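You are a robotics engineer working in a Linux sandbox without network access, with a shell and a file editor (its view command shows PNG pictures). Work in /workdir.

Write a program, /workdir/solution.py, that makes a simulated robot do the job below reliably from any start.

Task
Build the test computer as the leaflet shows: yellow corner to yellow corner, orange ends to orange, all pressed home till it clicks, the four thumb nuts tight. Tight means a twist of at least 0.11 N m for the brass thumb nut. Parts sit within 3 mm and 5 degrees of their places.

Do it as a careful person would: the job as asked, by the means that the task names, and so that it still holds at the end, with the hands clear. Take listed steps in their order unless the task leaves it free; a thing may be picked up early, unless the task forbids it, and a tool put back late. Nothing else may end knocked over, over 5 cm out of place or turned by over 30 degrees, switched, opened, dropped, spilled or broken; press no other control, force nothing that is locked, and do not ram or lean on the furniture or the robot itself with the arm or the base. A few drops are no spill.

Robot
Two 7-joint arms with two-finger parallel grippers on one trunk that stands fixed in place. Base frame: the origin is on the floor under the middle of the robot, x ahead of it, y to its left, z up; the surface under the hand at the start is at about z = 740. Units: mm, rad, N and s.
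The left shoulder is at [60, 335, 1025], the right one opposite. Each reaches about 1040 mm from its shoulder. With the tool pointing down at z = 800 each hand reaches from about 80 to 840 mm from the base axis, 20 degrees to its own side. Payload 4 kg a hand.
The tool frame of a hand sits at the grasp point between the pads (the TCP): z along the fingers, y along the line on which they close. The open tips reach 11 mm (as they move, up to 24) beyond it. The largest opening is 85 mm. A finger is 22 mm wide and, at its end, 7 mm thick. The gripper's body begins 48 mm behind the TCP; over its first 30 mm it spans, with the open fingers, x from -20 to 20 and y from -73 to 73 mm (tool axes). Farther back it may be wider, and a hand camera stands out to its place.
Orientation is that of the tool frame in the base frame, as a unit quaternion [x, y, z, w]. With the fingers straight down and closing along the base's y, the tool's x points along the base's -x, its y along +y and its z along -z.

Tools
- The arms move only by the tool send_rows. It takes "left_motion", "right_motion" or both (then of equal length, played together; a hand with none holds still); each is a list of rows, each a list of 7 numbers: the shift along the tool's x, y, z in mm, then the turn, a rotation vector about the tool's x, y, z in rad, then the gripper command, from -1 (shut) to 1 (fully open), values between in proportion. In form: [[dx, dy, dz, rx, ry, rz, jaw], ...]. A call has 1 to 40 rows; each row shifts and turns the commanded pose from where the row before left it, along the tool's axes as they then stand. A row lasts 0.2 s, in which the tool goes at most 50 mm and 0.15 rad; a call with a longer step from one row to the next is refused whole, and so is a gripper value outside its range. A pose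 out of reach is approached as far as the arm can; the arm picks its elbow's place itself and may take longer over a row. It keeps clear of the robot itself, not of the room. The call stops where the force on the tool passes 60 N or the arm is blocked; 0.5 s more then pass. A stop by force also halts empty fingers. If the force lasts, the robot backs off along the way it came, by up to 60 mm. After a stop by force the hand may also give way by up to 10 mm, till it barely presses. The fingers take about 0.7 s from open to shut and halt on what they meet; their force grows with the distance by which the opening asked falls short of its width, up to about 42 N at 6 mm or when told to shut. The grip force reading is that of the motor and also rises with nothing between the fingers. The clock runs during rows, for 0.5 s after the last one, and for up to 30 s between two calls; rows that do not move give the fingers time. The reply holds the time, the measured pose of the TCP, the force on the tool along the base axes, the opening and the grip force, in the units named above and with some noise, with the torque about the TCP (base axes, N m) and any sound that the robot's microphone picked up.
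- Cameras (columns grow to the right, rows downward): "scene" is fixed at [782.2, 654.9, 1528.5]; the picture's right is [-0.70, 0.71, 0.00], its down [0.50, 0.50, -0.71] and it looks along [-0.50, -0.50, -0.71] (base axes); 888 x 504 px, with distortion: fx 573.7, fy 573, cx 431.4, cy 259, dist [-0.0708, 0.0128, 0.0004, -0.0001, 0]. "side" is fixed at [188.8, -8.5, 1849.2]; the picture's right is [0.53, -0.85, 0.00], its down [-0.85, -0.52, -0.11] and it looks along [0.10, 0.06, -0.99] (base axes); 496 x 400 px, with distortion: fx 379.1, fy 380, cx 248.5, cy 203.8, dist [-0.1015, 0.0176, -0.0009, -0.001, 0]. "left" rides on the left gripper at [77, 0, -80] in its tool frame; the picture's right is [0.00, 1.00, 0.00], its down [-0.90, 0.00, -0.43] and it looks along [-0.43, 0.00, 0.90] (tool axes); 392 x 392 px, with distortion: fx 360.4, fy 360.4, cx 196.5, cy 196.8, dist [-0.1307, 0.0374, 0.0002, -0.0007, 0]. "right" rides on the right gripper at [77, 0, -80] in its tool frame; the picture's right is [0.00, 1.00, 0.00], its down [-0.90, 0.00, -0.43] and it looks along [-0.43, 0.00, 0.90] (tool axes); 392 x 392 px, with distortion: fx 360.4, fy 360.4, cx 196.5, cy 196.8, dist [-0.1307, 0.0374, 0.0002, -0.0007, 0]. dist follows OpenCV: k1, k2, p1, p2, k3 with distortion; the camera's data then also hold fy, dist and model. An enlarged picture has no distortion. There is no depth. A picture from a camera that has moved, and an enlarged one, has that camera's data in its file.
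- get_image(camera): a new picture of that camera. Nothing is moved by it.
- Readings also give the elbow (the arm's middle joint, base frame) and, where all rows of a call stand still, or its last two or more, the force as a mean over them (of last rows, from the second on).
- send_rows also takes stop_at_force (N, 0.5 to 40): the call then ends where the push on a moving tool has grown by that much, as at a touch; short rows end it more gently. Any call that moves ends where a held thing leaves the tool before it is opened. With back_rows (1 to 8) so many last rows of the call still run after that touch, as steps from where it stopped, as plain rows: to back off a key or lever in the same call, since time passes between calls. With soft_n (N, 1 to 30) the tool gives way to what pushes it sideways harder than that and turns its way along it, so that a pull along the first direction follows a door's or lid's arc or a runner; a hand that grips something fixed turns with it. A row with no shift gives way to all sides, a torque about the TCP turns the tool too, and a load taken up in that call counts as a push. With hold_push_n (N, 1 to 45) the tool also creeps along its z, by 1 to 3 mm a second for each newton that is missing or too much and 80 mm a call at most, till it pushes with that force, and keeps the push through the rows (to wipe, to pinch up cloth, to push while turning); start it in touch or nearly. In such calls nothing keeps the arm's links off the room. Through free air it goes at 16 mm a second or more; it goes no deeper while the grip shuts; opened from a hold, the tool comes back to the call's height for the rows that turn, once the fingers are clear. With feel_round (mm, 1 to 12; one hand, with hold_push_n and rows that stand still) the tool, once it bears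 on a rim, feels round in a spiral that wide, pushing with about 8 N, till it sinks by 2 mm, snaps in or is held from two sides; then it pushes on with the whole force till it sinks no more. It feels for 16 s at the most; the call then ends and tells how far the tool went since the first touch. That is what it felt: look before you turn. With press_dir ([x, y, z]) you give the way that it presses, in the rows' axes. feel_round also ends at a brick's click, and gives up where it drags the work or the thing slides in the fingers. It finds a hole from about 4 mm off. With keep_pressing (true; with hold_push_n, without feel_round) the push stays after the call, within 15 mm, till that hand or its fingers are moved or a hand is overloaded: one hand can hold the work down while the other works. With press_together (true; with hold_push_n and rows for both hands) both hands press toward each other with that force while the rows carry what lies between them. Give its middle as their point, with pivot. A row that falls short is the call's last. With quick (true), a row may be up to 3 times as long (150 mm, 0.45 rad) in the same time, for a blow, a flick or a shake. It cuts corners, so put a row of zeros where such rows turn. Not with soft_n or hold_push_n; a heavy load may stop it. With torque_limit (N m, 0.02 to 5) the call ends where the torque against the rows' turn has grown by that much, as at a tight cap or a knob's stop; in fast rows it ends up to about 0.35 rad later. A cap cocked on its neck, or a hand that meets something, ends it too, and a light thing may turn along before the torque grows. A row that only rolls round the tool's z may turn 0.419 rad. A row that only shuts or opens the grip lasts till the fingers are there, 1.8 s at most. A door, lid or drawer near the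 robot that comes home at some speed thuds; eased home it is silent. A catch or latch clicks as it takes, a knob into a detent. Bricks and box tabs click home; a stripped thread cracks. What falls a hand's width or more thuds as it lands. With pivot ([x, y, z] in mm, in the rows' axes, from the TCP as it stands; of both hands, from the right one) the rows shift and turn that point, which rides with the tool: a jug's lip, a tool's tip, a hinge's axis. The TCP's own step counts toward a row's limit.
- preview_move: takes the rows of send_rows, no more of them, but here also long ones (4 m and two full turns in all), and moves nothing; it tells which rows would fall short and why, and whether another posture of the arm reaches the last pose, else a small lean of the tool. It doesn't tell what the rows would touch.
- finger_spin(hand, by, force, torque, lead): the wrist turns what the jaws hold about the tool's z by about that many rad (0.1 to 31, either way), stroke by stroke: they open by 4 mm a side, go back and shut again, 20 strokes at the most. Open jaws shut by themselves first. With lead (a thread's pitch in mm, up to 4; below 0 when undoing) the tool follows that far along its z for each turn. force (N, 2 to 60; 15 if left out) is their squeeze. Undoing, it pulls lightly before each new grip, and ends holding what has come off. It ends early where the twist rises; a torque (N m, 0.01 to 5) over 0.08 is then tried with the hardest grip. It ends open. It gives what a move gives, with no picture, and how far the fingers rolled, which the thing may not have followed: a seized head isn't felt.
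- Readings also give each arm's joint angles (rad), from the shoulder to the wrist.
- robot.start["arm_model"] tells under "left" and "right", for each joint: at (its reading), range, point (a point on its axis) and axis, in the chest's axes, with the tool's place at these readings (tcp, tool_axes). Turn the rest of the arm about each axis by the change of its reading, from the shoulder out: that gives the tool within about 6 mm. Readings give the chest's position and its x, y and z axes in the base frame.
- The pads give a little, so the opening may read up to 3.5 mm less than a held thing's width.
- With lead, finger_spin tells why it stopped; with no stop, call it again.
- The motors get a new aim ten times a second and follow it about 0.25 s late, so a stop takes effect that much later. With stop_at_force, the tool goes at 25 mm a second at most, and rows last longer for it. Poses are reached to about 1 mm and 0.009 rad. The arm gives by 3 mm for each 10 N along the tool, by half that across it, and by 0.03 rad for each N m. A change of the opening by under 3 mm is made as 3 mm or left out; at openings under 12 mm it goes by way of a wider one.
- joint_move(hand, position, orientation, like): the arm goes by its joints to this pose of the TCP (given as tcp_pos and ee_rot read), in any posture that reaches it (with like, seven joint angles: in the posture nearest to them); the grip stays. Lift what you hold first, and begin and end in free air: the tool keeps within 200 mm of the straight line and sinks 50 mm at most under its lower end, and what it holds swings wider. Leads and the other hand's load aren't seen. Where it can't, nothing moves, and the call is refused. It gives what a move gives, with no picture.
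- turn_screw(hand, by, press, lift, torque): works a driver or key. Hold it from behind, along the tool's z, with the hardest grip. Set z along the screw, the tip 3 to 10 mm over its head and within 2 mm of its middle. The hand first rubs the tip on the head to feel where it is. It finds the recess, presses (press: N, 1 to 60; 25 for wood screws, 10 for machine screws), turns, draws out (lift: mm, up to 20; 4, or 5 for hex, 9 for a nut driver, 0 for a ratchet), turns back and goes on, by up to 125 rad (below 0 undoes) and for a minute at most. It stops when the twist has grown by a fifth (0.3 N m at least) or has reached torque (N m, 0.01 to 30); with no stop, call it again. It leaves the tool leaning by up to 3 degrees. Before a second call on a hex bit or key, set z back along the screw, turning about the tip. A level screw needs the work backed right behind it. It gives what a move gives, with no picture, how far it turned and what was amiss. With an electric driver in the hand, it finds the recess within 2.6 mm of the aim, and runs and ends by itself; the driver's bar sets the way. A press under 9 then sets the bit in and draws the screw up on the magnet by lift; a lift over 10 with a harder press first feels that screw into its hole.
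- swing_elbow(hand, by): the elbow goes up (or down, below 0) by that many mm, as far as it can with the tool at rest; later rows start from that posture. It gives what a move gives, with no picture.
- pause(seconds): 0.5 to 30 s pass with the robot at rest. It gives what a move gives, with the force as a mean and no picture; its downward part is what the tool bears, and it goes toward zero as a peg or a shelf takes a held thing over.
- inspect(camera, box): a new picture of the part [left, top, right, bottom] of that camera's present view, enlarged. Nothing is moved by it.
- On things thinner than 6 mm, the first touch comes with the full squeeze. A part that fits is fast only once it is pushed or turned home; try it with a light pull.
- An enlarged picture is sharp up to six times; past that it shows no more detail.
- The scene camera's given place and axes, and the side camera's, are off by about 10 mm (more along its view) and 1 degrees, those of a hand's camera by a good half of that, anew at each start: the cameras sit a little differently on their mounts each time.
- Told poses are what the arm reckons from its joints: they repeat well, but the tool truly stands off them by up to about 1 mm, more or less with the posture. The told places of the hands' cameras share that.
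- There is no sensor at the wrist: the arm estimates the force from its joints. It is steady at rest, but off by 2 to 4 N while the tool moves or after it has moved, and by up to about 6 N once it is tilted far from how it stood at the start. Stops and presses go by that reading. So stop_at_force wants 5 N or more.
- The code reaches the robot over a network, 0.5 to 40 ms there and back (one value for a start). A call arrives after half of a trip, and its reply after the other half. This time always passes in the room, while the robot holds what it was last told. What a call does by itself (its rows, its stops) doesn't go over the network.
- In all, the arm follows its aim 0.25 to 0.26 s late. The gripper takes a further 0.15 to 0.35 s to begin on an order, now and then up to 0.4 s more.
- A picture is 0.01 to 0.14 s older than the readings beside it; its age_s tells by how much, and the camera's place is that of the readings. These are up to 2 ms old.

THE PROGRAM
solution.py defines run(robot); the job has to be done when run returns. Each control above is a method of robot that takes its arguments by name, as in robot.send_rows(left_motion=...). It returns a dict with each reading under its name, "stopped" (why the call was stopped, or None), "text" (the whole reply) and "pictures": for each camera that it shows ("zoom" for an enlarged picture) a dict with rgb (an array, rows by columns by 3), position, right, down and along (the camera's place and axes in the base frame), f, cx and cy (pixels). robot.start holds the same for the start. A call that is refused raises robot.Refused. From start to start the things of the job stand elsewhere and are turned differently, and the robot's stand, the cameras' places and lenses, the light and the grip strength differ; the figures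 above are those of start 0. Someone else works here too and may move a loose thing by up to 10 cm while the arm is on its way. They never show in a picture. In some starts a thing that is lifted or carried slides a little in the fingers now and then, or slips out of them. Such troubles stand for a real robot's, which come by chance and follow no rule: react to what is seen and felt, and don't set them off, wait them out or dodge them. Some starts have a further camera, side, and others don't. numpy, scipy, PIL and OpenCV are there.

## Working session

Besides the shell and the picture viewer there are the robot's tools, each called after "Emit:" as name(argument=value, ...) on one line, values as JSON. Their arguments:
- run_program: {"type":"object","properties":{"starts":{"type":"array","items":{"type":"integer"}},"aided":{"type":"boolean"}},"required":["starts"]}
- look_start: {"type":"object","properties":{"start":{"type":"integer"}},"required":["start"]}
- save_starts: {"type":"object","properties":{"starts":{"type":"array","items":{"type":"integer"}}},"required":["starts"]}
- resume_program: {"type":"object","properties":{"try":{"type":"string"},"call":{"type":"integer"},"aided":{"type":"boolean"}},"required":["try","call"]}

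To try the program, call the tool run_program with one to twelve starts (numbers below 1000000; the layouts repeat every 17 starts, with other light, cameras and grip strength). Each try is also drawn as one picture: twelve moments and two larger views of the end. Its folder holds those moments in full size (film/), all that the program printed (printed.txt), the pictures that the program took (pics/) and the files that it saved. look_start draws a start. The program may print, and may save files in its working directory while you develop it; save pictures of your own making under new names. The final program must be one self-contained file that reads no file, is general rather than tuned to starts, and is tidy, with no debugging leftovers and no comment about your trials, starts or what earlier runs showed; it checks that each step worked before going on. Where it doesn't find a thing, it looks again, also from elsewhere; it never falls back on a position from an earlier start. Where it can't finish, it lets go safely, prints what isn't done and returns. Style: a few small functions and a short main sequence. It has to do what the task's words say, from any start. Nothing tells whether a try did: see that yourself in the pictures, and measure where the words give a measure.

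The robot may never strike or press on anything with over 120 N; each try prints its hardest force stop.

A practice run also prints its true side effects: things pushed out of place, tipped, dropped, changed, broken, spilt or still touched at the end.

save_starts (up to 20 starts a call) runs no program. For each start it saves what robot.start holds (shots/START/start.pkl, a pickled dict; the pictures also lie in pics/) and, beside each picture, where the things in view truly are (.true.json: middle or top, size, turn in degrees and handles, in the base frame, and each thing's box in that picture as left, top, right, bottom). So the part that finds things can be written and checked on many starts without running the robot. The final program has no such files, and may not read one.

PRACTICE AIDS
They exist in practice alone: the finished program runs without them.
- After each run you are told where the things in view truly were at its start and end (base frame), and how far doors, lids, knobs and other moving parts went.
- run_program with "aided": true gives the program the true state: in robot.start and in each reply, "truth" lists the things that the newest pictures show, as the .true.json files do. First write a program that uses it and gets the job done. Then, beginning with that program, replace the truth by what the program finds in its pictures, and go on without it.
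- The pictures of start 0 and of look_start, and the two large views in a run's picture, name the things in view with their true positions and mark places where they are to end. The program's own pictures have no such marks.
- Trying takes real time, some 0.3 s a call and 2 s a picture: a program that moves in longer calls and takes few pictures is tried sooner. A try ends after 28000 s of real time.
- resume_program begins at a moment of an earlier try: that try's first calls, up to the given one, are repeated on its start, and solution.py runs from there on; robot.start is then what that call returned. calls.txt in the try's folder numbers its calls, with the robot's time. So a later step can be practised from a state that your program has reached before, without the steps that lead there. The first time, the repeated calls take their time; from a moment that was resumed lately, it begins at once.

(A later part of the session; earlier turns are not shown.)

```bash
cd /workdir; cat w/src/a_geometry.py w/src/b_models.py
```

```text
import collections
import contextlib
import functools
import itertools
import re

import cv2
import numpy as np
from scipy.spatial.transform import Rotation


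class Trouble(Exception):
    """A step did not come out as it should."""


# ---------------------------------------------------------------- poses (4 x 4 matrices, mm)

def shift(x=0.0, y=0.0, z=0.0):
    T = np.eye(4)
    T[:3, 3] = x, y, z
    return T


def twist(v):
    """The pose with shift v[:3] and rotation vector v[3:]."""
    T = shift(*v[:3])
    T[:3, :3] = cv2.Rodrigues(np.array(v[3:6], float))[0]
    return T


def untwist(T):
    return np.r_[T[:3, 3], Rotation.from_matrix(T[:3, :3]).as_rotvec()]


def turn(axis, degrees):
    return twist(np.radians(degrees) * np.eye(6)[3 + "xyz".index(axis)])


def inv(T):
    back = np.eye(4)
    back[:3, :3] = T[:3, :3].T
    back[:3, 3] = -T[:3, 3] @ T[:3, :3]
    return back


def carry(T, points):
    return np.asarray(points, float) @ T[:3, :3].T + T[:3, 3]


def apart(A, B):
    """Distance (mm) and angle (degrees) between two poses."""
    v = untwist(inv(A) @ B)
    return np.linalg.norm(v[:3]), np.degrees(np.linalg.norm(v[3:]))


def unit(v):
    return v / np.maximum(np.linalg.norm(v, axis=-1, keepdims=True), 1e-9)


def slant(T):
    """Degrees between a tool's or camera's z and straight down."""
    return np.degrees(np.arccos(np.clip(-T[2, 2], -1, 1)))


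SAME, DOWN = np.eye(4), turn("y", 180)


# ---------------------------------------------------------------- solids made of boxes and upright rods

def box(x, y, z):
    """A box; each extent is a (from, to) pair, or a width centred on zero."""
    lo, hi = np.array([e if isinstance(e, tuple) else (-e / 2, e / 2) for e in (x, y, z)], float).T
    return np.r_[(lo + hi) / 2, np.abs(hi - lo) / 2, 0]


def block(x, y, dx, dy, z):
    return box((x - dx / 2, x + dx / 2), (y - dy / 2, y + dy / 2), z)


def rod(x, y, diameter, z):
    return np.r_[block(x, y, diameter, diameter, z)[:6], 1]


CORNERS = np.array(list(itertools.product((-1, 1), repeat=3)), float)


class Solid:
    """Pieces fill space and may be listed under their colour, where flat ones are only paint; marks only add edges."""

    def __init__(self, pieces=(), marks=(), spacing=1.0, **painted):
        self.pieces = np.array([piece for piece in itertools.chain(pieces, *painted.values()) if piece[3:6].all()])
        self.drawn, self.spacing, self.painted = np.array([*self.pieces, *marks]), spacing, painted
        self.corners = (self.pieces[:, None, :3] + CORNERS * self.pieces[:, None, 3:6]).reshape(-1, 3)
        self.middle = (self.corners.min(0) + self.corners.max(0)) / 2
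        self.radius = np.linalg.norm(self.corners - self.middle, axis=1).max()

    def edges(self):
        """Rows of piece number, place in the piece (-1..1), direction, and side for a rod's flank."""
        rows = []
        for k, piece in enumerate(self.drawn):
            half = piece[3:6]
            ends = [(-1, 1) if h else (1,) for h in half]
            if piece[6]:
                rim = np.pi * self.spread(np.pi * half[0])
                rows += [(k, np.cos(a), np.sin(a), z, -np.sin(a), np.cos(a), 0, 0) for z in ends[2] for a in rim]
                rows += [(k, 0, 0, z, 0, 0, 1, side) for side in (-1, 1) for z in self.spread(half[2])]
                continue
            for axis in range(3):
                places = itertools.product(*[self.spread(half[i]) if i == axis else ends[i] for i in range(3)])
                rows += [(k, *place, *np.eye(3)[axis], 0) for place in places]
        return np.array(rows)

    def patches(self):
        """Points spread over the painted faces, as many for each colour, and the names of their colours."""
        chance, points = np.random.default_rng(0), []
        for pieces in map(np.array, self.painted.values()):
            areas = (pieces[:, [4, 5, 3]] * pieces[:, [5, 3, 4]]).ravel()
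            for face in chance.choice(len(areas), 150, p=areas / areas.sum()):
                piece, place = pieces[face // 3], chance.uniform(-0.75, 0.75, 3)
                if piece[6] and face % 3 < 2:
                    place[:2] = unit(place[:2])
                else:
                    place[face % 3] = np.sign(place[face % 3])
                points.append(piece[:3] + piece[3:6] * place)
        return np.reshape(points, (-1, 3)), np.repeat(list(self.painted), 150)

    def paint(self, colour):
        return self.patches[0][self.patches[1] == colour]

    def spread(self, half):
        n = round(2 * half / self.spacing)
        return (np.arange(n) + 0.5) * 2 / max(n, 1) - 1

    def edge_points(self, rows, eye):
        """Where these edge rows lie as seen from the eye, or from each of several eyes."""
        piece = self.drawn[rows[:, 0].astype(int)]
        way = eye[..., None, :2] - piece[:, :2]
        flank = np.arccos(np.minimum(1, piece[:, 3] / (np.linalg.norm(way, axis=-1) + 1e-6)))
        a = np.arctan2(way[..., 1], way[..., 0]) + rows[:, 7] * flank
        return piece[:, :3] + piece[:, 3:6] * (rows[:, 1:4] + np.stack([np.cos(a), np.sin(a), 0 * a], -1) * np.abs(rows[:, 7:]))

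    def hides(self, points, eye, grow=-0.03):
        """Which points have a piece between them and the eye."""
        points, way = (np.moveaxis(a, -1, 0).astype(np.float32) for a in (points, eye - points + 1e-5))
        hidden = np.zeros(points.shape[1:], bool)
        for piece in self.pieces.astype(np.float32):
            start, half = [p - c for p, c in zip(points, piece)], piece[3:6] + np.float32(grow)
            spans = [(-s / w, h / np.abs(w)) for s, w, h in zip(start, way, half)]
            if piece[6]:
                a = way[0] ** 2 + way[1] ** 2
                square = half[0] ** 2 * a - (start[0] * way[1] - start[1] * way[0]) ** 2
                spans[:2] = [(-(start[0] * way[0] + start[1] * way[1]) / a, np.sign(square) * np.sqrt(np.abs(square)) / a)]
            enter = functools.reduce(np.maximum, [mid - reach for mid, reach in spans], 0)
            hidden |= enter < functools.reduce(np.minimum, [mid + reach for mid, reach in spans], 1)
        return hidden

    def at(self, T):
        """The pieces as rows of middle, half sizes and axes, in the frame that T leads to."""
        return np.c_[carry(T, self.pieces[:, :3]), self.pieces[:, 3:6], np.tile(T[:3, :3].T.ravel(), (len(self.pieces), 1))]


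def gaps(first, second):
    """For each box of first, its least gap to the boxes of second (separating axes)."""
    between = second[None, :, :3] - first[:, None, :3]
    size = np.linalg.norm(first[:, 3:6], axis=1)[:, None] + np.linalg.norm(second[:, 3:6], axis=1)
    gap = np.linalg.norm(between, axis=2) - size
    i, j = np.nonzero(gap < 40)
    A, B = first[i, 6:].reshape(-1, 3, 3), second[j, 6:].reshape(-1, 3, 3)
    axes = unit(np.concatenate([A, B, np.cross(A[:, :, None], B[:, None] + 1e-5).reshape(-1, 9, 3)], axis=1))
    spans = np.abs(axes @ A.transpose(0, 2, 1)) @ first[i, 3:6, None] + np.abs(axes @ B.transpose(0, 2, 1)) @ second[j, 3:6, None]
    gap[i, j] = (np.abs(axes @ between[i, j, :, None]) - spans).max(axis=(1, 2), initial=-np.inf)
    return gap.min(axis=1, initial=np.inf)


# ---------------------------------------------------------------- the gripper, in the tool's frame

def tip_reach(opening):
    return np.sqrt(57.49 ** 2 - (opening / 2 - 5.6) ** 2) - 33


@functools.cache
def fingers(narrow, wide):
    """The room that the fingers take between two openings."""
    near, far, pieces = tip_reach(wide), tip_reach(narrow), [box(40, 138, (-100, -58)), box(30, 60, (-70, -46))]
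    for s in (-1, 1):
        inner, outer = s * narrow / 2, s * wide / 2
        pieces += [box(22, (inner, outer + s * 6.5), (near - 38, far - 3)), box(16, (inner, outer + s * 6.5), (far - 3, far)),
                   box(15, (inner, outer + s * 11), (near - 38, far - 6.5)), box(15, (inner, outer + s * 13.2), (near - 38, far - 9.5)),
                   *(box(width, (inner, s * (wide / 2 + 32 + max(37 - wide / 2, 0) * share)), (-70, far - back))
                     for width, back, share in ((30, 38, 0.15), (38, 54, 0.45), (38, 68, 0.75)))]
    return Solid(pieces)


WRIST = Solid([box(78, 80, (-150, -95)), box((-58, 0), 50, (-122, -82)),
               box((0, 102), 34, (-130, -81)), box(96, 110, (-310, -140)), box((0, 85), 92, (-170, -132))])
SIGHT, SIGHT_PLACE = Solid([box(14, 18, (-130, -28))]), shift(z=20) @ turn("y", -37)
PALM = Solid([box(30, 60, (-70, -36))])
PAD_AXES = turn("x", 90)
OPEN_PADS = Solid([piece for s in (-1, 1) for piece in (
    box(22, (-26.5, 6), (s * 42.6, s * 44.1)), box(22, (-26.5, 6), (s * 44.1, s * 49.1)),
    box(12, (5.9, 11), (s * 42.6, s * 49.1)), *(rod(x, 6, 10, (s * 42.6, s * 49.1)) for x in (-6, 6)))], spacing=0.5)


# ---------------------------------------------------------------- the bench, in the frame of the seated board

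TABLE, MAT, TABLE_EDGE = -38.2, -27.2, -200
STUDS = [(52, -96), (86, 96), (-86, 96), (-86, -68)]
POST = (81.1, -116.1)
PLATE = Solid([box((-107.6, 127.6), (-146.6, 122.6), (-21.6, -13.6)), rod(*POST, 10.6, (-13.6, 79.3)), rod(*POST, 3.7, (79.3, 87.5)),
               *(rod(*stud, 8.4, (-13.6, -1.6)) for stud in STUDS), *(rod(*stud, 3.8, (-1.6, 8.2)) for stud in STUDS)],
              [block(0, y, 121, 41, (-13.6, -13.6)) for y in (-60, 0, 60)], 1.5)
STUD = Solid([rod(0, 0, 3.8, (0, 8.2))], [rod(0, 0, 1.7, (10.4, 10.4))], 0.25)
HOLDERS = Solid([block(x, y, dx, dy, (MAT, MAT + height)) for x, y, dx, dy, height in (
    (-58.2, -207.1, 26, 26, 13.6), (-62.2, -289.1, 48, 48, 15), (-62.2, -372.1, 20, 20, 8.6), (-128.2, -207.1, 18, 36, 9),
    (-128.2, -262.1, 19, 27.5, 10), (-128.2, -317.1, 18, 25.5, 10), (-128.2, -372.1, 20, 27.5, 13), (54.8, -227.1, 44, 44, 8),
    (54.8, -295.1, 95, 40.5, 12), (44.3, -353.1, 148, 20, 14), (44.3, -401.1, 148, 20, 14), (147.5, -274.2, 17, 96, 9.5),
    (59.8, 202.9, 152, 25, 14), (59.8, 332.9, 152, 25, 14), *((-100, y, 4, 4, 3) for y in (183, 236, 291, 347)))])
FLOORING = Solid([box((TABLE_EDGE, 700), 2000, (-100, TABLE)), box((-160, 176), (-428, 397), (TABLE, MAT))])
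KIT = Solid(PLATE.pieces[1:], PLATE.drawn[len(PLATE.pieces):], 4, pink=HOLDERS.pieces, teal=FLOORING.pieces[1:], pale=PLATE.pieces[:1])
FURNITURE = Solid([box((-140, 300), (-730, -488), (TABLE, 30)), box((-170, 330), (425, 750), (TABLE, 50)),
                   box((-200, 900), (-900, -735), (TABLE, 900)), box((-600, -208), 2000, (-100, -10))])
LEAFLET = Solid([box((0, 350), (-400, 340), (-100, 0))])
LEAFLET_PLACE = shift(190, 0, TABLE) @ turn("y", -57)
UNSEEN = Solid([box((200, 1200), 3000, (700, 900))])
TRUNK = Solid([rod(60, 335, 110, (700, 1080)), rod(60, -335, 110, (700, 1080)), rod(0, 0, 90, (700, 1700))])


# ---------------------------------------------------------------- the parts, each upright with the end that goes in at z = 0

class Grip:
    """Where the tool stands in the part's frame, the width between the pads, and how little the grip is liked."""

    def __init__(self, pose, width, cost):
        self.pose, self.width, self.cost = pose, width, cost


def grips(point, across, width, bite, leans=(0,), cost=0):
    """Grips that close on the point, across z or across a bearing in degrees, with the tips bite mm past it."""
    base = shift(*point) @ (turn("x", 90) if across == "z" else turn("z", across - 90)) @ DOWN
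    return [Grip(base @ turn("y", lean) @ turn("z", flip) @ shift(z=bite - tip_reach(width)), width, cost)
            for lean in sorted({*leans, *(-a for a in leans)} - {-180}) for flip in (0, 180)]


def low_grips(z, across, width, depth, leans=(30, 38, 45, 52, 60, 75)):
    """Grips on a part that lies on its side: a pad's rounded corner, at height z of the part, ends depth mm below its axis."""
    return [Grip(shift(z=z) @ turn("z", across - 90) @ DOWN @ shift(x=side * (5 - depth)) @ turn("y", -side * lean) @ shift(x=6 * side)
                 @ turn("z", flip) @ shift(z=5 - tip_reach(width)), width, 2)
            for lean in leans for side in (-1, 1) for flip in (0, 180)]


def presses(z, x=0, y=0, opening=0, bearings=range(0, 180, 30)):
    """Poses with the fingertips on a part's top."""
    return [grip for bearing in bearings for grip in grips((x, y, z), bearing, opening, 0)]


class Part:
    """Seat is its place on the board, travel how far it slides in, home where its holder keeps it; with presses it clicks in."""

    def __init__(self, name, solid, grips, seat, travel, home=None, turns=(0, 180), presses=()):
        self.name, self.solid, self.travel, self.turns, self.presses = name, solid, travel, turns, presses
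        self.seat, self.home = shift(*seat), home and shift(*home)
        self.pose, self.last, self.seated = None, None, False
        boxes = solid.at(SAME)[solid.pieces[:, 6] == 0]
        self.grips = [grip for grip in grips if all(gaps(near.at(grip.pose), boxes).min() > 0
                                                    for near in (fingers(grip.width + 1, grip.width + 1), PALM, WRIST))]

    def lose(self):
        self.last, self.pose = self.last if self.pose is None else self.pose, None


ROUND = range(0, 360, 30)
ANY_LEAN = range(0, 181, 15)
BOARD = Solid(
    [block(-35.5, -92.6, 114.5, 23.4, (0, 32.5)), block(-34.2, -68.1, 84.5, 16.1, (0, 20.3)),
     block(-22, -5, 50.1, 50.1, (0, 3)), block(-84, 20, 9.6, 17.1, (0, 9.6)), block(47, -25, 8.7, 17.1, (0, 6.6)),
     block(40, -62, 6.4, 25, (0, 5.9)), block(47, 15, 18.1, 16.1, (0, 4)), block(72, -14.5, 7.8, 89.2, (0, 11)),
     block(83, 66, 7.7, 15.1, (0, 6.6)), block(-16, 97, 52.2, 10.2, (0, 12.5)), block(-27, -51.5, 78, 8, (0, 5)),
     *(rod(x, -5, 11.1, (0, 8)) for x in (-62, 18)), *(rod(47, y, 8.5, (0, 4)) for y in (1, 29)),
     *(block(-7, y, 144, 6.7, (0, 7)) for y in (54, 63.5, 73, 82.5)), *(rod(x, -42, 6, (0, 7)) for x in range(-62, 9, 10))],
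    [block(-22, -5, 36.2, 36.2, (3.1, 3.1)), block(-22, -5, 16, 12, (3.1, 3.1)), *(rod(*stud, 4.6, (0, 0)) for stud in STUDS)], 1.2,
    green=[box(190, 210, (-1.6, 0))])
NUT = Solid([], [rod(0, 0, 4.4, (14, 14))], 0.4, gold=[rod(0, 0, 15, (4, 14)), rod(0, 0, 9.5, (0, 4))])
PROCESSOR = Solid([], [], 0.6, gold=[block(-12.5, 12.5, 5, 5, (5, 5))], green=[box(40, 40, (0, 1.3))], pale=[box(31.7, 31.7, (1.3, 5))])
FRAME = Solid([box(56.8, 56.8, (0, 6.8))], [box(34.7, 34.7, (6.8, 6.8))], 0.8,
              red=[piece for s in (-23, 23) for z in (0, 6.8) for piece in (block(s, 0, 10, 56, (z, z)), block(0, s, 56, 10, (z, z)))])
HEAT_SINK = Solid([rod(0, y, 3.4, (0, 4)) for y in (-14, 14)], [], 0.8,
                  blue=[box(26, 36, (4, 7)), *(block(x, 0, 1.6, 36, (7, 18)) for x in np.linspace(-12.2, 12.2, 7))])
WIRELESS = Solid([], [], 0.5, gold=[box(1.0, 19.6, (0, 5.9))], pale=[box(8.3, 29.7, (5.9, 33.4))])
SECURITY = Solid([box(3, 11.6, (0, 6.5))], [], 0.4, red=[box(5.6, 15.4, (6.5, 27.7))])
BEEPER = Solid([], [rod(0, 0, 2.6, (23.7, 23.7))], 0.4, black=[rod(0, 0, 11.8, (14, 23.5)), box(5.1, 11, (6.1, 14)), box(2.5, 10, (0, 6.1))])
BOOT_STICK = Solid([], [], 0.5, gold=[box(7.5, 16.4, (9.4, 46.7))], pale=[box(4.4, 12, (0, 9.4))])
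MEMORY = Solid([], [], 1.0, orange=[box((-66.5, -50), 6, (6, 35))], pale=[box((-50, 66.3), 6, (6, 35))], gold=[box(129, 1.3, (0, 6))])
COOLER = Solid(
    [box(84, 40.2, (37.5, 107.9)), box(92, 13.4, (15, 17)), *(rod(x, y, 5.9, (20, 109.6)) for x in (-28, 28) for y in (-12, 12)),
     *(piece for x in (-40, 40) for piece in (rod(x, 0, 4.2, (0.5, 15)), rod(x, 0, 8.6, (17, 23))))], [], 1.2,
    orange=[box(34, 34, (5.9, 14))],
    black=[box(88, (20, 48.7), (29, 32)), *(piece for s in (-1, 1) for piece in (block(s * 42.8, 34.3, 2.4, 28.8, (32, 68)), block(s * 38.6, 47.5, 10.8, 2.4, (32, 68))))])
FAN = Solid([box(79.6, 25, (0, 79.6))], [], 1.0, orange=[box(32.2, 20, (79.6, 81.4))])
CARD = Solid([box((-1.6, 18.4), (-88.6, -87.6), (1.5, 77.2)), box((-1.6, 18.4), (-109.2, -87.6), (76.2, 77.2))], [rod(9.1, -101.6, 5.7, (77.2, 77.2))], 1.2,
             gold=[box(1.6, 80, (0, 8))], blue=[box(1.6, (-88.6, 60.5), (8, 66.5))], black=[box((0.8, 16.3), (-71.1, 51.1), (14.9, 65))])


def kit_parts():
    """The parts in the leaflet's order."""
    def nut(x, y, z):
        held = [g for a in range(0, 180, 10) for g in grips((0, 0, 9), a, 16, 4, (0, 15, 30) * (a % 30 == 0)) + low_grips(12.5, a, 16, 6.4)
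                + grips((0, 0, 7), a, 16, 0, (135,), 3)]
        return Part("thumb nut", NUT, held, (x, y, z), 9, turns=ROUND)

    def memory(y, home):
        held = [g for x in (0, -20, 20, -40, 40) for bite in (5.5, 12) for g in grips((x, 0, 35), 90, 6, bite, cost=abs(x) / 10 + 6 / bite)]
        held += [g for x in (-45, 0, 45) for g in grips((x, 0, 17.5), "z", 35, 2.1, (0, 180))]
        return Part("memory module", MEMORY, held, (-5, y, 1.5), 6, (44.8, home, MAT), (0,), presses(35))

    def module(name, solid, thickness, width, height, seat, travel, home=None):
        held = grips((0, 0, height - 8), 0, thickness, 7, (0, 15)) + grips((0, 0, height - 8), 90, width, 7, (0, 15), 1)
        held += low_grips(height - 6, 90, width, thickness / 2 - 0.9) + low_grips(height - 6, 0, thickness, 6.5)
        held += [g for across, span in ((0, thickness), (90, width)) for g in grips((0, 0, height - 12), across, span, 3, (135,), 3)]
        return Part(name, solid, held, seat, travel, home, presses=presses(height))

    return [
        Part("mainboard", BOARD, [g for x in (-20, -5, -35) for g in grips((x, -92.6, 27), 90, 23.4, 5.5, cost=abs(x + 20) / 5)],
             (0, 0, 0), 10, (59.8, 267.9, -11.6), (0,)),
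        *(nut(*stud, 0) for stud in STUDS[:3]),
        Part("processor", PROCESSOR, [g for a in (0, 90) for g in grips((0, 0, 3.2), a, 32, 1.4) + grips((0, 0, 0.6), a, 40, 3, (180,))],
             (-22, -5, 3), 3, (-58.2, -207.1, -13.6), (0,)),
        Part("socket frame", FRAME, [g for a in (0, 90) for bite in (1.5, 2.5) for g in grips((0, 0, 4), a, 57, bite, cost=2.5 - bite)],
             (-22, -5, 0.5), 5, (-62.2, -289.1, -17.2), (0, 90, 180, 270), presses(6.8, opening=39, bearings=(0, 90))),
        Part("chipset heat sink", HEAT_SINK, grips((0, 0, 12), 0, 26, 5, ANY_LEAN) + grips((0, 0, 12), 90, 36, 5, ANY_LEAN),
             (47, 15, 0), 4, (-62.2, -372.1, -22.6), presses=presses(18)),
        module("wireless module", WIRELESS, 8.5, 29.7, 33.4, (40, -62, 0.3), 6, (-128.2, -207.1, -23.2)),
        module("security module", SECURITY, 6, 15.6, 27.7, (47, -25, 0.5), 6, (-128.2, -262.1, -23.2)),
        Part("beeper module", BEEPER, [g for a in range(0, 180, 10) for g in grips((0, 0, 19), a, 12, 4, (0, 15) * (a % 30 == 0))
                                       + low_grips(21, a, 12, 4.8) + grips((0, 0, 15), a, 12, 2.5, (135,), 3)],
             (83, 66, 0.5), 6, (-128.2, -317.1, -23.2), presses=presses(23.5)),
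        module("boot stick", BOOT_STICK, 8, 16.6, 46.7, (-84, 20, 0.5), 9, (-128.2, -372.1, -23.2)),
        memory(63.5, -353.1), memory(82.5, -401.1),
        Part("tower cooler", COOLER, grips((0, 0, 92), 90, 40, 14, (0, 15, 30)) + grips((0, -6, 90), 0, 84, 10, range(0, 91, 10))
             + [g for x in (-22, 22) for g in grips((x, 0, 90), 90, 40, 10, (30, 45, 60, 75), 2)],
             (-22, -5, 2.4), 6, (54.8, -227.1, -25.2), (0,), presses(108)),
        Part("cooler fan", FAN, grips((0, 0, 68), 0, 80, 12, (0, 15)) + low_grips(68, 0, 80, 9)
             + [g for x in (-25, 0, 25) for g in grips((x, 0, 68), 90, 25, 10, (0, 45))],
             (-22, 28.3, 33.8), 37, (54.8, -295.1, MAT), presses=presses(81.4)),
        Part("video card", CARD, [g for y in (-5, -30, 20) for g in grips((7.6, y, 52), 0, 17, 12, (0, 15, 30), abs(y + 5) / 10)]
             + [g for y in (-28, 28) for g in grips((0, y, 33.2), "z", 66.5, 6, (75, 90, 105))]
             + [g for y in (-55, -30, 35) for g in grips((10, y, 40), "z", 50, 6, (75, 90, 105))],
             (72, -14.5, 2), 9, (147.5, -274.2, MAT), (0,), presses(66.5, 0, 0)),
        nut(*POST, 79.3)]
```

```bash
cd /workdir; cat w/src/c_vision.py w/src/d_arm.py
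```

```text
# ---------------------------------------------------------------- pictures

# Ranges of hue, saturation and brightness against the picture as a whole.
COLOURS = {"red": ((-14, 9), (0.58, 1), (0.15, 9)), "orange": ((8, 32), (0.45, 1), (0.15, 9)), "gold": ((32, 66), (0.3, 1), (0.15, 9)),
           "green": ((100, 180), (0.25, 1), (0.1, 9)), "blue": ((208, 250), (0.5, 1), (0.05, 9)), "teal": ((170, 230), (0.13, 0.5), (0.35, 9)),
           "pink": ((-35, 14), (0.2, 0.6), (0.4, 9)), "black": ((-60, 300), (0, 0.5), (0, 0.45)), "pale": ((-60, 300), (0, 0.17), (0.4, 9))}


def cast(rgb):
    """A camera's colour cast, from the greyer half of a picture."""
    tints = (rgb / (rgb.mean(axis=2, keepdims=True) + 1e-3))[(rgb.min(axis=2) > 20) & (rgb.max(axis=2) < 250)]
    spread = np.ptp(tints, axis=1)
    return np.median(tints[spread <= np.median(spread)], axis=0)


class View:
    """An enlarged picture with the true pose of its camera."""

    def __init__(self, picture, pose, white, screens=()):
        self.rgb, self.pose, self.screens, self.masks = (picture["rgb"] / white).astype(np.float32), pose, list(screens), {}
        self.f, self.centre = picture["f"], np.array([picture["cx"], picture["cy"]]) - 0.5
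        self.size = np.array(self.rgb.shape[1::-1])
        self.smooth = cv2.GaussianBlur(self.rgb, (0, 0), 0.9)
        self.slopes = [cv2.Sobel(self.smooth, -1, *d, scale=1 / 8) for d in ((1, 0), (0, 1))]

    def mask(self, colour):
        if not self.masks:
            hue, saturation, value = cv2.split(cv2.cvtColor(self.smooth, cv2.COLOR_RGB2HSV))
            channels = (hue + 60) % 360 - 60, saturation, value / np.percentile(value, 70)
            self.masks = {name: np.all([(low <= c) & (c <= high) for c, (low, high) in zip(channels, ranges)], axis=0) for name, ranges in COLOURS.items()}
        return self.masks[colour]

    def project(self, points):
        c = carry(inv(self.pose), points)
        return self.centre + self.f * c[..., :2] / np.maximum(c[..., 2:], 1.0)

    def inside(self, pixels, rim=3):
        return np.all((pixels > rim) & (pixels < self.size - 1 - rim), axis=-1)

    def on_level(self, pixels, z):
        """Where the rays through these pixels meet the height z."""
        flat = (np.asarray(pixels) - self.centre) / self.f
        ray = np.concatenate([flat, flat[..., :1] * 0 + 1], axis=-1) @ self.pose[:3, :3].T
        return self.pose[:3, 3] + ray * (z - self.pose[2, 3]) / ray[..., 2:]

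    def shows(self, points, grow=0.15):
        """Which points are in the picture and not behind one of the known things."""
        shown = self.inside(self.project(points))
        for solid, T in self.screens:
            back = inv(T)
            shown[shown] = ~solid.hides(carry(back, points[shown]), carry(back, self.pose[:3, 3]), grow)
        return shown

    def visible_edges(self, solid, T):
        eye = carry(inv(T), self.pose[:3, 3])
        points = solid.edge_points(solid.edges, eye)
        shown = self.shows(carry(T, points))
        shown[shown] = ~solid.hides(points[shown], eye)
        return solid.edges[shown]

    def trace(self, solid, T, rows):
        """The points of these edge rows, their pixels and their normals in the picture."""
        points = carry(T, solid.edge_points(rows, carry(inv(T), self.pose[:3, 3])))
        pixels = self.project(points)
        along = unit(self.project(points + 0.1 * rows[:, 4:7] @ T[:3, :3].T) - pixels)
        return points, pixels, along[:, ::-1] * (1, -1)

    def contrast(self, pixels, normals):
        """The slope of colour across the given normals, less that along the edges."""
        gx, gy = (sample(s, pixels) for s in self.slopes)
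        nx, ny = normals[..., :1], normals[..., 1:]
        across, along = (np.sqrt(((gx * a + gy * b) ** 2).sum(-1)) for a, b in ((nx, ny), (ny, -nx)))
        return np.maximum(across - along, 0)

    def nearest_edges(self, pixels, normals, reach):
        """Per pixel, how far along its normal the likeliest edge lies, and how distinct that is."""
        steps = np.arange(-int(reach) - 2, int(reach) + 3, dtype=np.float32)
        c = self.contrast(pixels[:, None] + steps[:, None] * normals[:, None], normals[:, None])
        before, here, after = c[:, :-2], c[:, 1:-1], c[:, 2:]
        distinct = here / (here + FAINT) * ((here >= before) & (here > after))
        best = (distinct * np.exp(-(steps[1:-1] / reach) ** 2)).argmax(1)
        before, here, after, distinct = (a[np.arange(len(c)), best] for a in (before, here, after, distinct))
        return steps[1:-1][best] + np.clip((after - before) / (4 * here - 2 * before - 2 * after + 1e-6), -1, 1), distinct


FAINT = 4.0


def sample(image, pixels):
    grid = np.asarray(pixels, np.float32).reshape(len(pixels), -1, 2)
    return cv2.remap(image, grid, None, cv2.INTER_LINEAR).reshape(*pixels.shape[:-1], *image.shape[2:])


def fit(solid, T, views, reach, loose=(20, 20, 20, 30, 30, 30), slack=0.02, rounds=12, axes=SAME):
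    """Pull the pose T until the solid's edges lie on those in the views; give it with the share of edges met.

    Edges are first sought within reach mm. The pose may leave T by about loose (mm and degrees, along the
    given axes), and each camera may be about slack mm beside its place.
    """
    first, offsets = T @ shift(*solid.middle), np.zeros((len(views), 2))
    root = np.kron(np.eye(2), axes[:3, :3].T @ T[:3, :3]) / np.r_[loose[:3], np.radians(loose[3:])][:, None]
    stiff = np.eye(6 + offsets.size) / slack ** 2
    stiff[:6, :6] = root.T @ root
    met = np.zeros(2)
    for count, left in enumerate(np.linspace(1, 0, rounds)):
        if count % 4 == 0:
            edges = [view.visible_edges(solid, T) for view in views]
        centre = T @ shift(*solid.middle)
        H, g = stiff, -stiff @ np.r_[untwist(inv(first) @ centre), offsets.ravel()]
        met = np.zeros(2)
        for k, view in enumerate(views):
            if len(edges[k]) < 5:
                continue
            points, pixels, normals = view.trace(solid, T, edges[k])
            ray = carry(inv(view.pose), points)
            scale = view.f / ray[:, 2].mean()
            window = 1.5 * max(reach * scale / 1.5, 1) ** left
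            miss, distinct = view.nearest_edges(pixels + offsets[k] * scale, normals, window)
            pull = np.c_[normals, -(normals * ray[:, :2]).sum(1) / ray[:, 2]] * view.f / ray[:, 2:]
            pull = pull @ view.pose[:3, :3].T @ T[:3, :3]
            J = np.zeros((len(points), len(g)))
            J[:, :6] = np.c_[pull, np.cross(carry(inv(centre), points), pull)]
            J[:, 6 + 2 * k:8 + 2 * k] = normals * scale
            weight = distinct ** 2 / (1 + (2 * miss / window) ** 2) / (window ** 2 * 4)
            H, g = H + J.T @ (J * weight[:, None]), g + J.T @ (weight * miss)
            met += (distinct * np.exp(-(miss / max(1.5, 0.15 * scale)) ** 2)).sum(), len(points)
        step = np.linalg.solve(H, g)
        T, offsets = centre @ twist(step) @ shift(*-solid.middle), offsets + step[6:].reshape(-1, 2)
    return T, met[0] / max(met[1], 30)


def colouring(solid, T, views, cue=None):
    """A factor of about 1 or less for how well the solid's colours show in the views; the cue must be in sight."""
    points, names = solid.patches
    counts = {name: np.array([3.0 * (name != cue), 3]) for name in solid.painted}
    for view in views:
        shown = view.shows(carry(T, points)) & ~solid.hides(points, carry(inv(T), view.pose[:3, 3]))
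        x, y = view.project(carry(T, points[shown])).round().astype(int).T
        for name, count in counts.items():
            met = view.mask(name)[y, x][names[shown] == name]
            count += met.sum(), len(met)
    return 0.35 + 0.8 * np.mean([met / seen for met, seen in counts.values()])


def evidence(view, colours, size):
    """Maps, at size pixels a cell, of what speaks for an edge in each of eight directions and for each colour."""
    kernel, maps = np.ones((int(size) // 2 * 2 + 1,) * 2, np.uint8), []
    for a in np.arange(8) * np.pi / 8:
        across, along = (np.linalg.norm(view.slopes[0] * np.cos(b) + view.slopes[1] * np.sin(b), axis=2) for b in (a, a + np.pi / 2))
        strength = np.maximum(across - 1.5 * along, 0).astype(np.float32)
        spread = cv2.GaussianBlur(cv2.dilate(strength / (strength + 2 * FAINT), kernel), (0, 0), size / 2.5)
        maps.append(spread - 0.6 * cv2.blur(spread, (int(5 * size),) * 2) - 0.1)
    for mask in map(view.mask, colours):
        reward = min(-np.log(mask.mean() + 1e-3) / 3, 1)
        maps.append(PAINT * (cv2.blur(mask.astype(np.float32), kernel.shape) * (reward + 0.5) - 0.5))
    return np.array([cv2.resize(100 * m, None, fx=1 / size, fy=1 / size, interpolation=cv2.INTER_AREA) for m in maps], np.int8)


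PAINT = 0.7


def match_table(view, solid, poses, size, span):
    """For each pose, the evidence for it when it is shifted by up to span cells in the picture."""
    pad, few = 2 * span + 1, len(poses) > 99
    maps = np.pad(evidence(view, solid.painted, size), ((0, 0), (pad, pad), (pad, pad)))
    windows = np.lib.stride_tricks.sliding_window_view(maps, (pad, pad), axis=(1, 2))
    rows = solid.edges[np.random.default_rng(0).permutation(len(solid.edges))[:240 if few else 2000]]
    patches = solid.patches[0][::4 if few else 1]
    paints = 8 + np.arange(len(solid.patches[0]))[::4 if few else 1] // 150
    table = []
    for batch in np.array_split(poses, len(poses) // 200 + 1):
        R, t = batch[:, :3, :3], batch[:, None, :3, 3]
        eyes = (view.pose[:3, 3] - t) @ R
        points = np.concatenate([solid.edge_points(rows, eyes[:, 0]), np.tile(patches, (len(batch), 1, 1))], axis=1)
        shown = ~solid.hides(points, eyes)
        points = points @ R.transpose(0, 2, 1) + t
        shown[shown] = view.shows(points[shown])
        pixels = view.project(points)
        along = view.project(points[:, :len(rows)] + 0.1 * rows[:, 4:7] @ R.transpose(0, 2, 1)) - pixels[:, :len(rows)]
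        kinds = np.c_[np.round(np.arctan2(along[..., 0], -along[..., 1]) * 8 / np.pi).astype(int) % 8, np.tile(paints, (len(batch), 1))]
        x, y = np.moveaxis(((pixels + 0.5) / size).astype(int) + span + 1, -1, 0)
        table += [windows[kinds[i, k], y[i, k], x[i, k]].sum(0, np.float32) for i, k in enumerate(shown)]
    return np.array(table)


def search(solid, poses, views, reach, cell, best=1, axes=SAME):
    """The poses, shifted by up to reach (mm along each of the axes), that match the views best."""
    poses = np.array(poses)
    moves = np.array(list(itertools.product(*[cell * np.arange(-(r // cell), r // cell + 1) for r in reach]))) @ axes[:3, :3].T
    middle, scores = np.mean([carry(T, solid.middle) for T in poses], axis=0), 0
    for view in views:
        size = cell * view.f / carry(inv(view.pose), middle)[2]
        cells = np.round((view.project(middle + moves) - view.project(middle)) / size).astype(int)
        span = np.abs(cells).max()
        scores += match_table(view, solid, poses, size, span)[:, cells[:, 1] + span, cells[:, 0] + span]
    return [shift(*moves[scores[i].argmax()]) @ poses[i] for i in np.argsort(-scores.max(1))[:best]]


@functools.cache
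def attitudes(rolls):
    """Turns that point z everywhere, each rolled about z through so many degrees."""
    tilts = np.degrees(np.arccos(np.linspace(1, -1, 170)))
    return np.array([turn("z", 137.5 * k) @ turn("y", tilt) @ turn("z", roll) for k, tilt in enumerate(tilts) for roll in range(0, rolls, 15)])


WOBBLES = np.array([twist((0, 0, 0, *v)) for v in itertools.product(np.radians(np.arange(-24, 25, 8)), repeat=3)])


def recognise(part, views, clue):
    """The pose, however it is turned, in which the part lies with the clue's colour on the clue's ray; with its score."""
    solid, fits, turns = part.solid, [], attitudes(360 // len(part.turns))
    cell, anchor = solid.radius / 9, solid.paint(clue.colour).mean(0)
    heights = -((solid.corners - anchor) @ turns[:, 2, :3].T).min(0)
    poses = np.array([shift(*clue.spot + clue.rise * height) @ R for R, height in zip(turns, heights)]) @ shift(*-anchor)
    for reach, step, distinct in ((6 + 4 * cell, cell, 22), (3 * cell, cell / 2, 9), (2 * cell, cell / 2, 5)):
        guesses = []
        for T in search(solid, poses, views, (reach, reach, min(reach, 12 + step)), step, 60):
            if len(guesses) < 8 and all(apart(T, other @ turn("z", degrees))[1] > distinct for other in guesses for degrees in part.turns):
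                guesses.append(T)
        for T in guesses:
            T, score = fit(solid, T, views, 1.5 * step, slack=0.6)
            fits.append((T, score * colouring(solid, T, views, clue.colour)))
        T, score = max(fits, key=lambda found: found[1])
        poses = T @ shift(*solid.middle) @ WOBBLES @ shift(*-solid.middle)
    return T, score


# ---------------------------------------------------------------- one arm with its gripper and camera

class Linkage:
    """The kinematics of one arm, in the base frame."""

    def __init__(self, start, side):
        model, chest = start["arm_model"][side], np.array(start["chest position"])
        self.zero, self.limits = np.array(model["at"]), np.array(model["range"])
        self.points, self.axes = np.array(model["point"]) + chest, unit(np.array(model["axis"]))
        self.tool = shift(*(chest + model["tcp"]))
        self.tool[:3, :3] = np.array(model["tool_axes"]).T
        self.shoulder = self.points[1]

    def forward(self, q):
        """The tool's pose, and a point and the direction of each joint's axis."""
        turns = Rotation.from_rotvec(self.axes * (q - self.zero)[:, None]).as_matrix()
        R, t, points, axes = np.eye(3), np.zeros(3), np.zeros((7, 3)), np.zeros((7, 3))
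        for i in range(7):
            points[i], axes[i] = R @ self.points[i] + t, R @ self.axes[i]
            R = R @ turns[i]
            t = points[i] - R @ self.points[i]
        T = shift(*t)
        T[:3, :3] = R
        return T @ self.tool, points, axes

    def solve(self, T):
        """Joint angles with the elbow up that reach T well inside their ranges, or None."""
        wrist = carry(T, (0, 0, -310)) - self.shoulder
        length = np.linalg.norm(wrist)
        if not 255 < length < 722:
            return None
        bend = np.arccos((length ** 2 - 421 ** 2 - 314 ** 2) / (2 * 421 * 314))
        lean = np.arccos(wrist[2] / length) - np.arcsin(314 * np.sin(bend) / length)
        q = np.array([np.arctan2(wrist[1], wrist[0]) * self.axes[0, 2], lean, 0, bend, 0, np.pi - lean - bend, 0])
        for _ in range(25):
            now, points, axes = self.forward(q)
            error = np.r_[(T[:3, 3] - now[:3, 3]) / 300, untwist(T @ inv(now))[3:]]
            if np.abs(error).max() < 1e-3:
                q = (q + np.pi) % (2 * np.pi) - np.pi
                if q[5] < 0:
                    q[4:] = (q[4:] * (1, -1, 1) + (2 * np.pi, np.pi, 2 * np.pi)) % (2 * np.pi) - np.pi
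                room = np.minimum(q - self.limits[:, 0], self.limits[:, 1] - q)
                return q if np.all(room > (0.3, 0.2, 0, 0.04, 0.3, 0.1, 0.25)) and q[5] > 0.3 else None
            J = np.delete(np.c_[np.cross(axes, now[:3, 3] - points) / 300, axes], 2, axis=0)
            step = np.linalg.solve(J @ J.T + 1e-3 * np.eye(6), J @ error)
            q += np.insert(step / max(1, np.abs(step).max()), 2, 0)
        return None

    def limbs(self, q):
        """The upper arm and the forearm as boxes."""
        _, points, axes = self.forward(q)
        rows = []
        for A, B, hinge in ((points[1], points[3], axes[1]), (points[3], points[5], axes[3])):
            along = unit(B - A)
            across = unit(np.cross(along, hinge))
            rows.append(np.r_[(A + B) / 2, 48, 68, np.linalg.norm(B - A) / 2 + 45, across, np.cross(along, across), along])
        return np.array(rows)

    def raised(self, T, height):
        """The pose that much higher, drawn in as far as the arm's length asks."""
        wrist = carry(T, (0, 0, -310)) + (0, 0, height) - self.shoulder
        excess = np.linalg.norm(wrist[:2]) - np.sqrt(max(715 ** 2 - wrist[2] ** 2, 0))
        return shift(*-unit(wrist[:2]) * np.clip(excess, 0, height), height) @ T

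    def sweep(self, A, qa, B, qb):
        """Tool poses with their joint angles from A to B, along a straight line in joint angles."""
        fine = [self.forward(qa + (qb - qa) * s)[0] for s in np.linspace(0, 1, 9)]
        n = int(max(max(d / 45, a / 7.8) for d, a in map(apart, fine, fine[1:])) * 8) + 1
        first, last = untwist(inv(fine[0]) @ A), untwist(inv(fine[-1]) @ B)
        return [(self.forward(qa + (qb - qa) * s)[0] @ twist(first + (last - first) * s), qa + (qb - qa) * s) for s in np.linspace(0, 1, n + 1)[1:]]


MOUNT = shift(77, 0, -80) @ turn("y", -25.45) @ turn("z", 90)


def bare(narrow, wide):
    """The solids of an empty gripper, with their poses in the tool's frame."""
    return [(fingers(narrow, wide), SAME), (WRIST, SAME)]


class Link:
    """The robot with its latest readings."""

    def __init__(self, robot):
        self.robot, self.readings, self.clicks = robot, robot.start, 0

    def act(self, control, **arguments):
        try:
            self.readings = getattr(self.robot, control)(**arguments)
        except self.robot.Refused as refusal:
            raise Trouble(f"{control} was refused: {refusal}")
        self.clicks += len(re.findall("snap|click", str(self.readings.get("heard"))))
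        return self.readings


class Hand:
    def __init__(self, link, side):
        self.link, self.side = link, side
        self.arm = Linkage(link.readings, side)
        self.lens = link.readings["pictures"][side]
        self.mount, self.white, self.opening = MOUNT, cast(self.lens["rgb"]), 85.0
        self.part = self.move = self.held = None

    def read(self, name):
        return np.array(self.link.readings[f"{self.side}_{name}"], float)

    def tool(self):
        T = shift(*self.read("tcp_pos"))
        T[:3, :3] = Rotation.from_quat(self.read("ee_rot")).as_matrix()
        return T

    def send(self, steps, **options):
        rows = [[*map(float, step), self.opening / 42.5 - 1] for step in steps]
        reply = self.link.act("send_rows", **{f"{self.side}_motion": rows}, **options)
        if self.part and self.read("width") < 1.5:
            part, self.part = self.part, None
            part.last = self.tool() @ self.held
            raise Trouble(f"the {part.name} has left the fingers")
        return reply

    def follow(self, poses, stride=48, rest=1, **options):
        """Move through the poses; gives the last reply."""
        poses, steps = [self.tool(), *poses], []
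        for A, B in zip(poses, poses[1:]):
            v = untwist(inv(A) @ B)
            n = int(np.ceil(max(np.linalg.norm(v[:3]) / stride, np.linalg.norm(v[3:]) / 0.145) - 1e-4))
            steps += [np.r_[v[:3] / n @ twist(v * i / n)[:3, :3], v[3:] / n] for i in range(n)]
        steps += [np.zeros(6)] * max(rest, not steps)
        for i in range(0, len(steps), 40):
            reply = self.send(steps[i:i + 40], **options)
            if reply["stopped"]:
                break
        return reply

    def settle(self, T):
        """Go to T in a straight line and take out what is left of the error."""
        for _ in range(3):
            self.follow([T], stride=12)
            distance, angle = apart(self.tool(), T)
            if distance < 0.35 and angle < 0.3:
                break

    def feel(self, T, force, stride=1.2):
        """Creep toward T till the push has grown by force; tells whether it did."""
        return bool(self.follow([T], stride, rest=0, stop_at_force=force)["stopped"])

    def resting_place(self):
        return self.arm.forward(np.array([-0.4, 0.05, 0, 1.65, 0, 1.44, np.clip(self.read("joint angles")[6], -2.5, 2.5)]))[0]

    def cross(self, poses):
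        """Follow a long way in stages, raising the elbow wherever it has sunk."""
        for stage in np.array_split(poses, len(poses) // 22 + 1) if poses else ():
            if len(poses) > 6 and abs(self.read("joint angles")[2]) > 0.5:
                self.link.act("swing_elbow", hand=self.side, by=300)
            stopped = self.follow(stage)["stopped"]
            if stopped:
                self.follow([], rest=4)
                raise Trouble(f"the {self.side} arm was stopped: {stopped}")

    def load(self, with_part=True):
        """The solids that ride with the tool, with their poses in its frame."""
        width = round(float(self.read("width")))
        return bare(width, width) + ([(self.part.solid, self.held)] if self.part and with_part else [])

    def boxes(self):
        return np.vstack([self.arm.limbs(self.read("joint angles")), *(solid.at(self.tool() @ T) for solid, T in self.load())])

    def set_jaws(self, opening):
        if opening != self.opening:
            self.opening = float(opening)
            self.send([np.zeros(6)])

    def look(self, point, radius, screens=()):
        """An enlarged picture of a ball round the point."""
        ray = carry(inv(self.tool() @ self.mount), point)
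        flat, (k1, k2) = ray[:2] / ray[2], self.lens["dist"][:2]
        square = min(flat @ flat, 1.0)
        centre = self.lens["f"] * flat * (1 + k1 * square + k2 * square ** 2) + (self.lens["cx"], self.lens["cy"])
        size = np.array(self.lens["rgb"].shape[1::-1])
        half = np.clip(self.lens["f"] * radius / ray[2], 32, size.min() / 2)
        centre = np.clip(centre, half, size - half)
        window = [int(round(v)) for v in (*(centre - half), *(centre + half))]
        picture = self.link.robot.inspect(camera=self.side, box=window)["pictures"]["zoom"]
        T = shift(*self.read("tcp_pos"))
        T[:3, :3] = Rotation.from_matrix(np.c_[picture["right"], picture["down"], picture["along"]] @ MOUNT[:3, :3].T).as_matrix()
        view = View(picture, T @ self.mount, self.white, screens)
        view.tool = T
        return view


def viewpoint(point, distance, bearing, slant):
    """The tool pose from which the camera sees the point, looking toward bearing at slant degrees from plumb."""
    return shift(*point) @ turn("z", bearing) @ turn("y", -slant) @ DOWN @ turn("z", 90) @ shift(z=-distance) @ inv(MOUNT)
```

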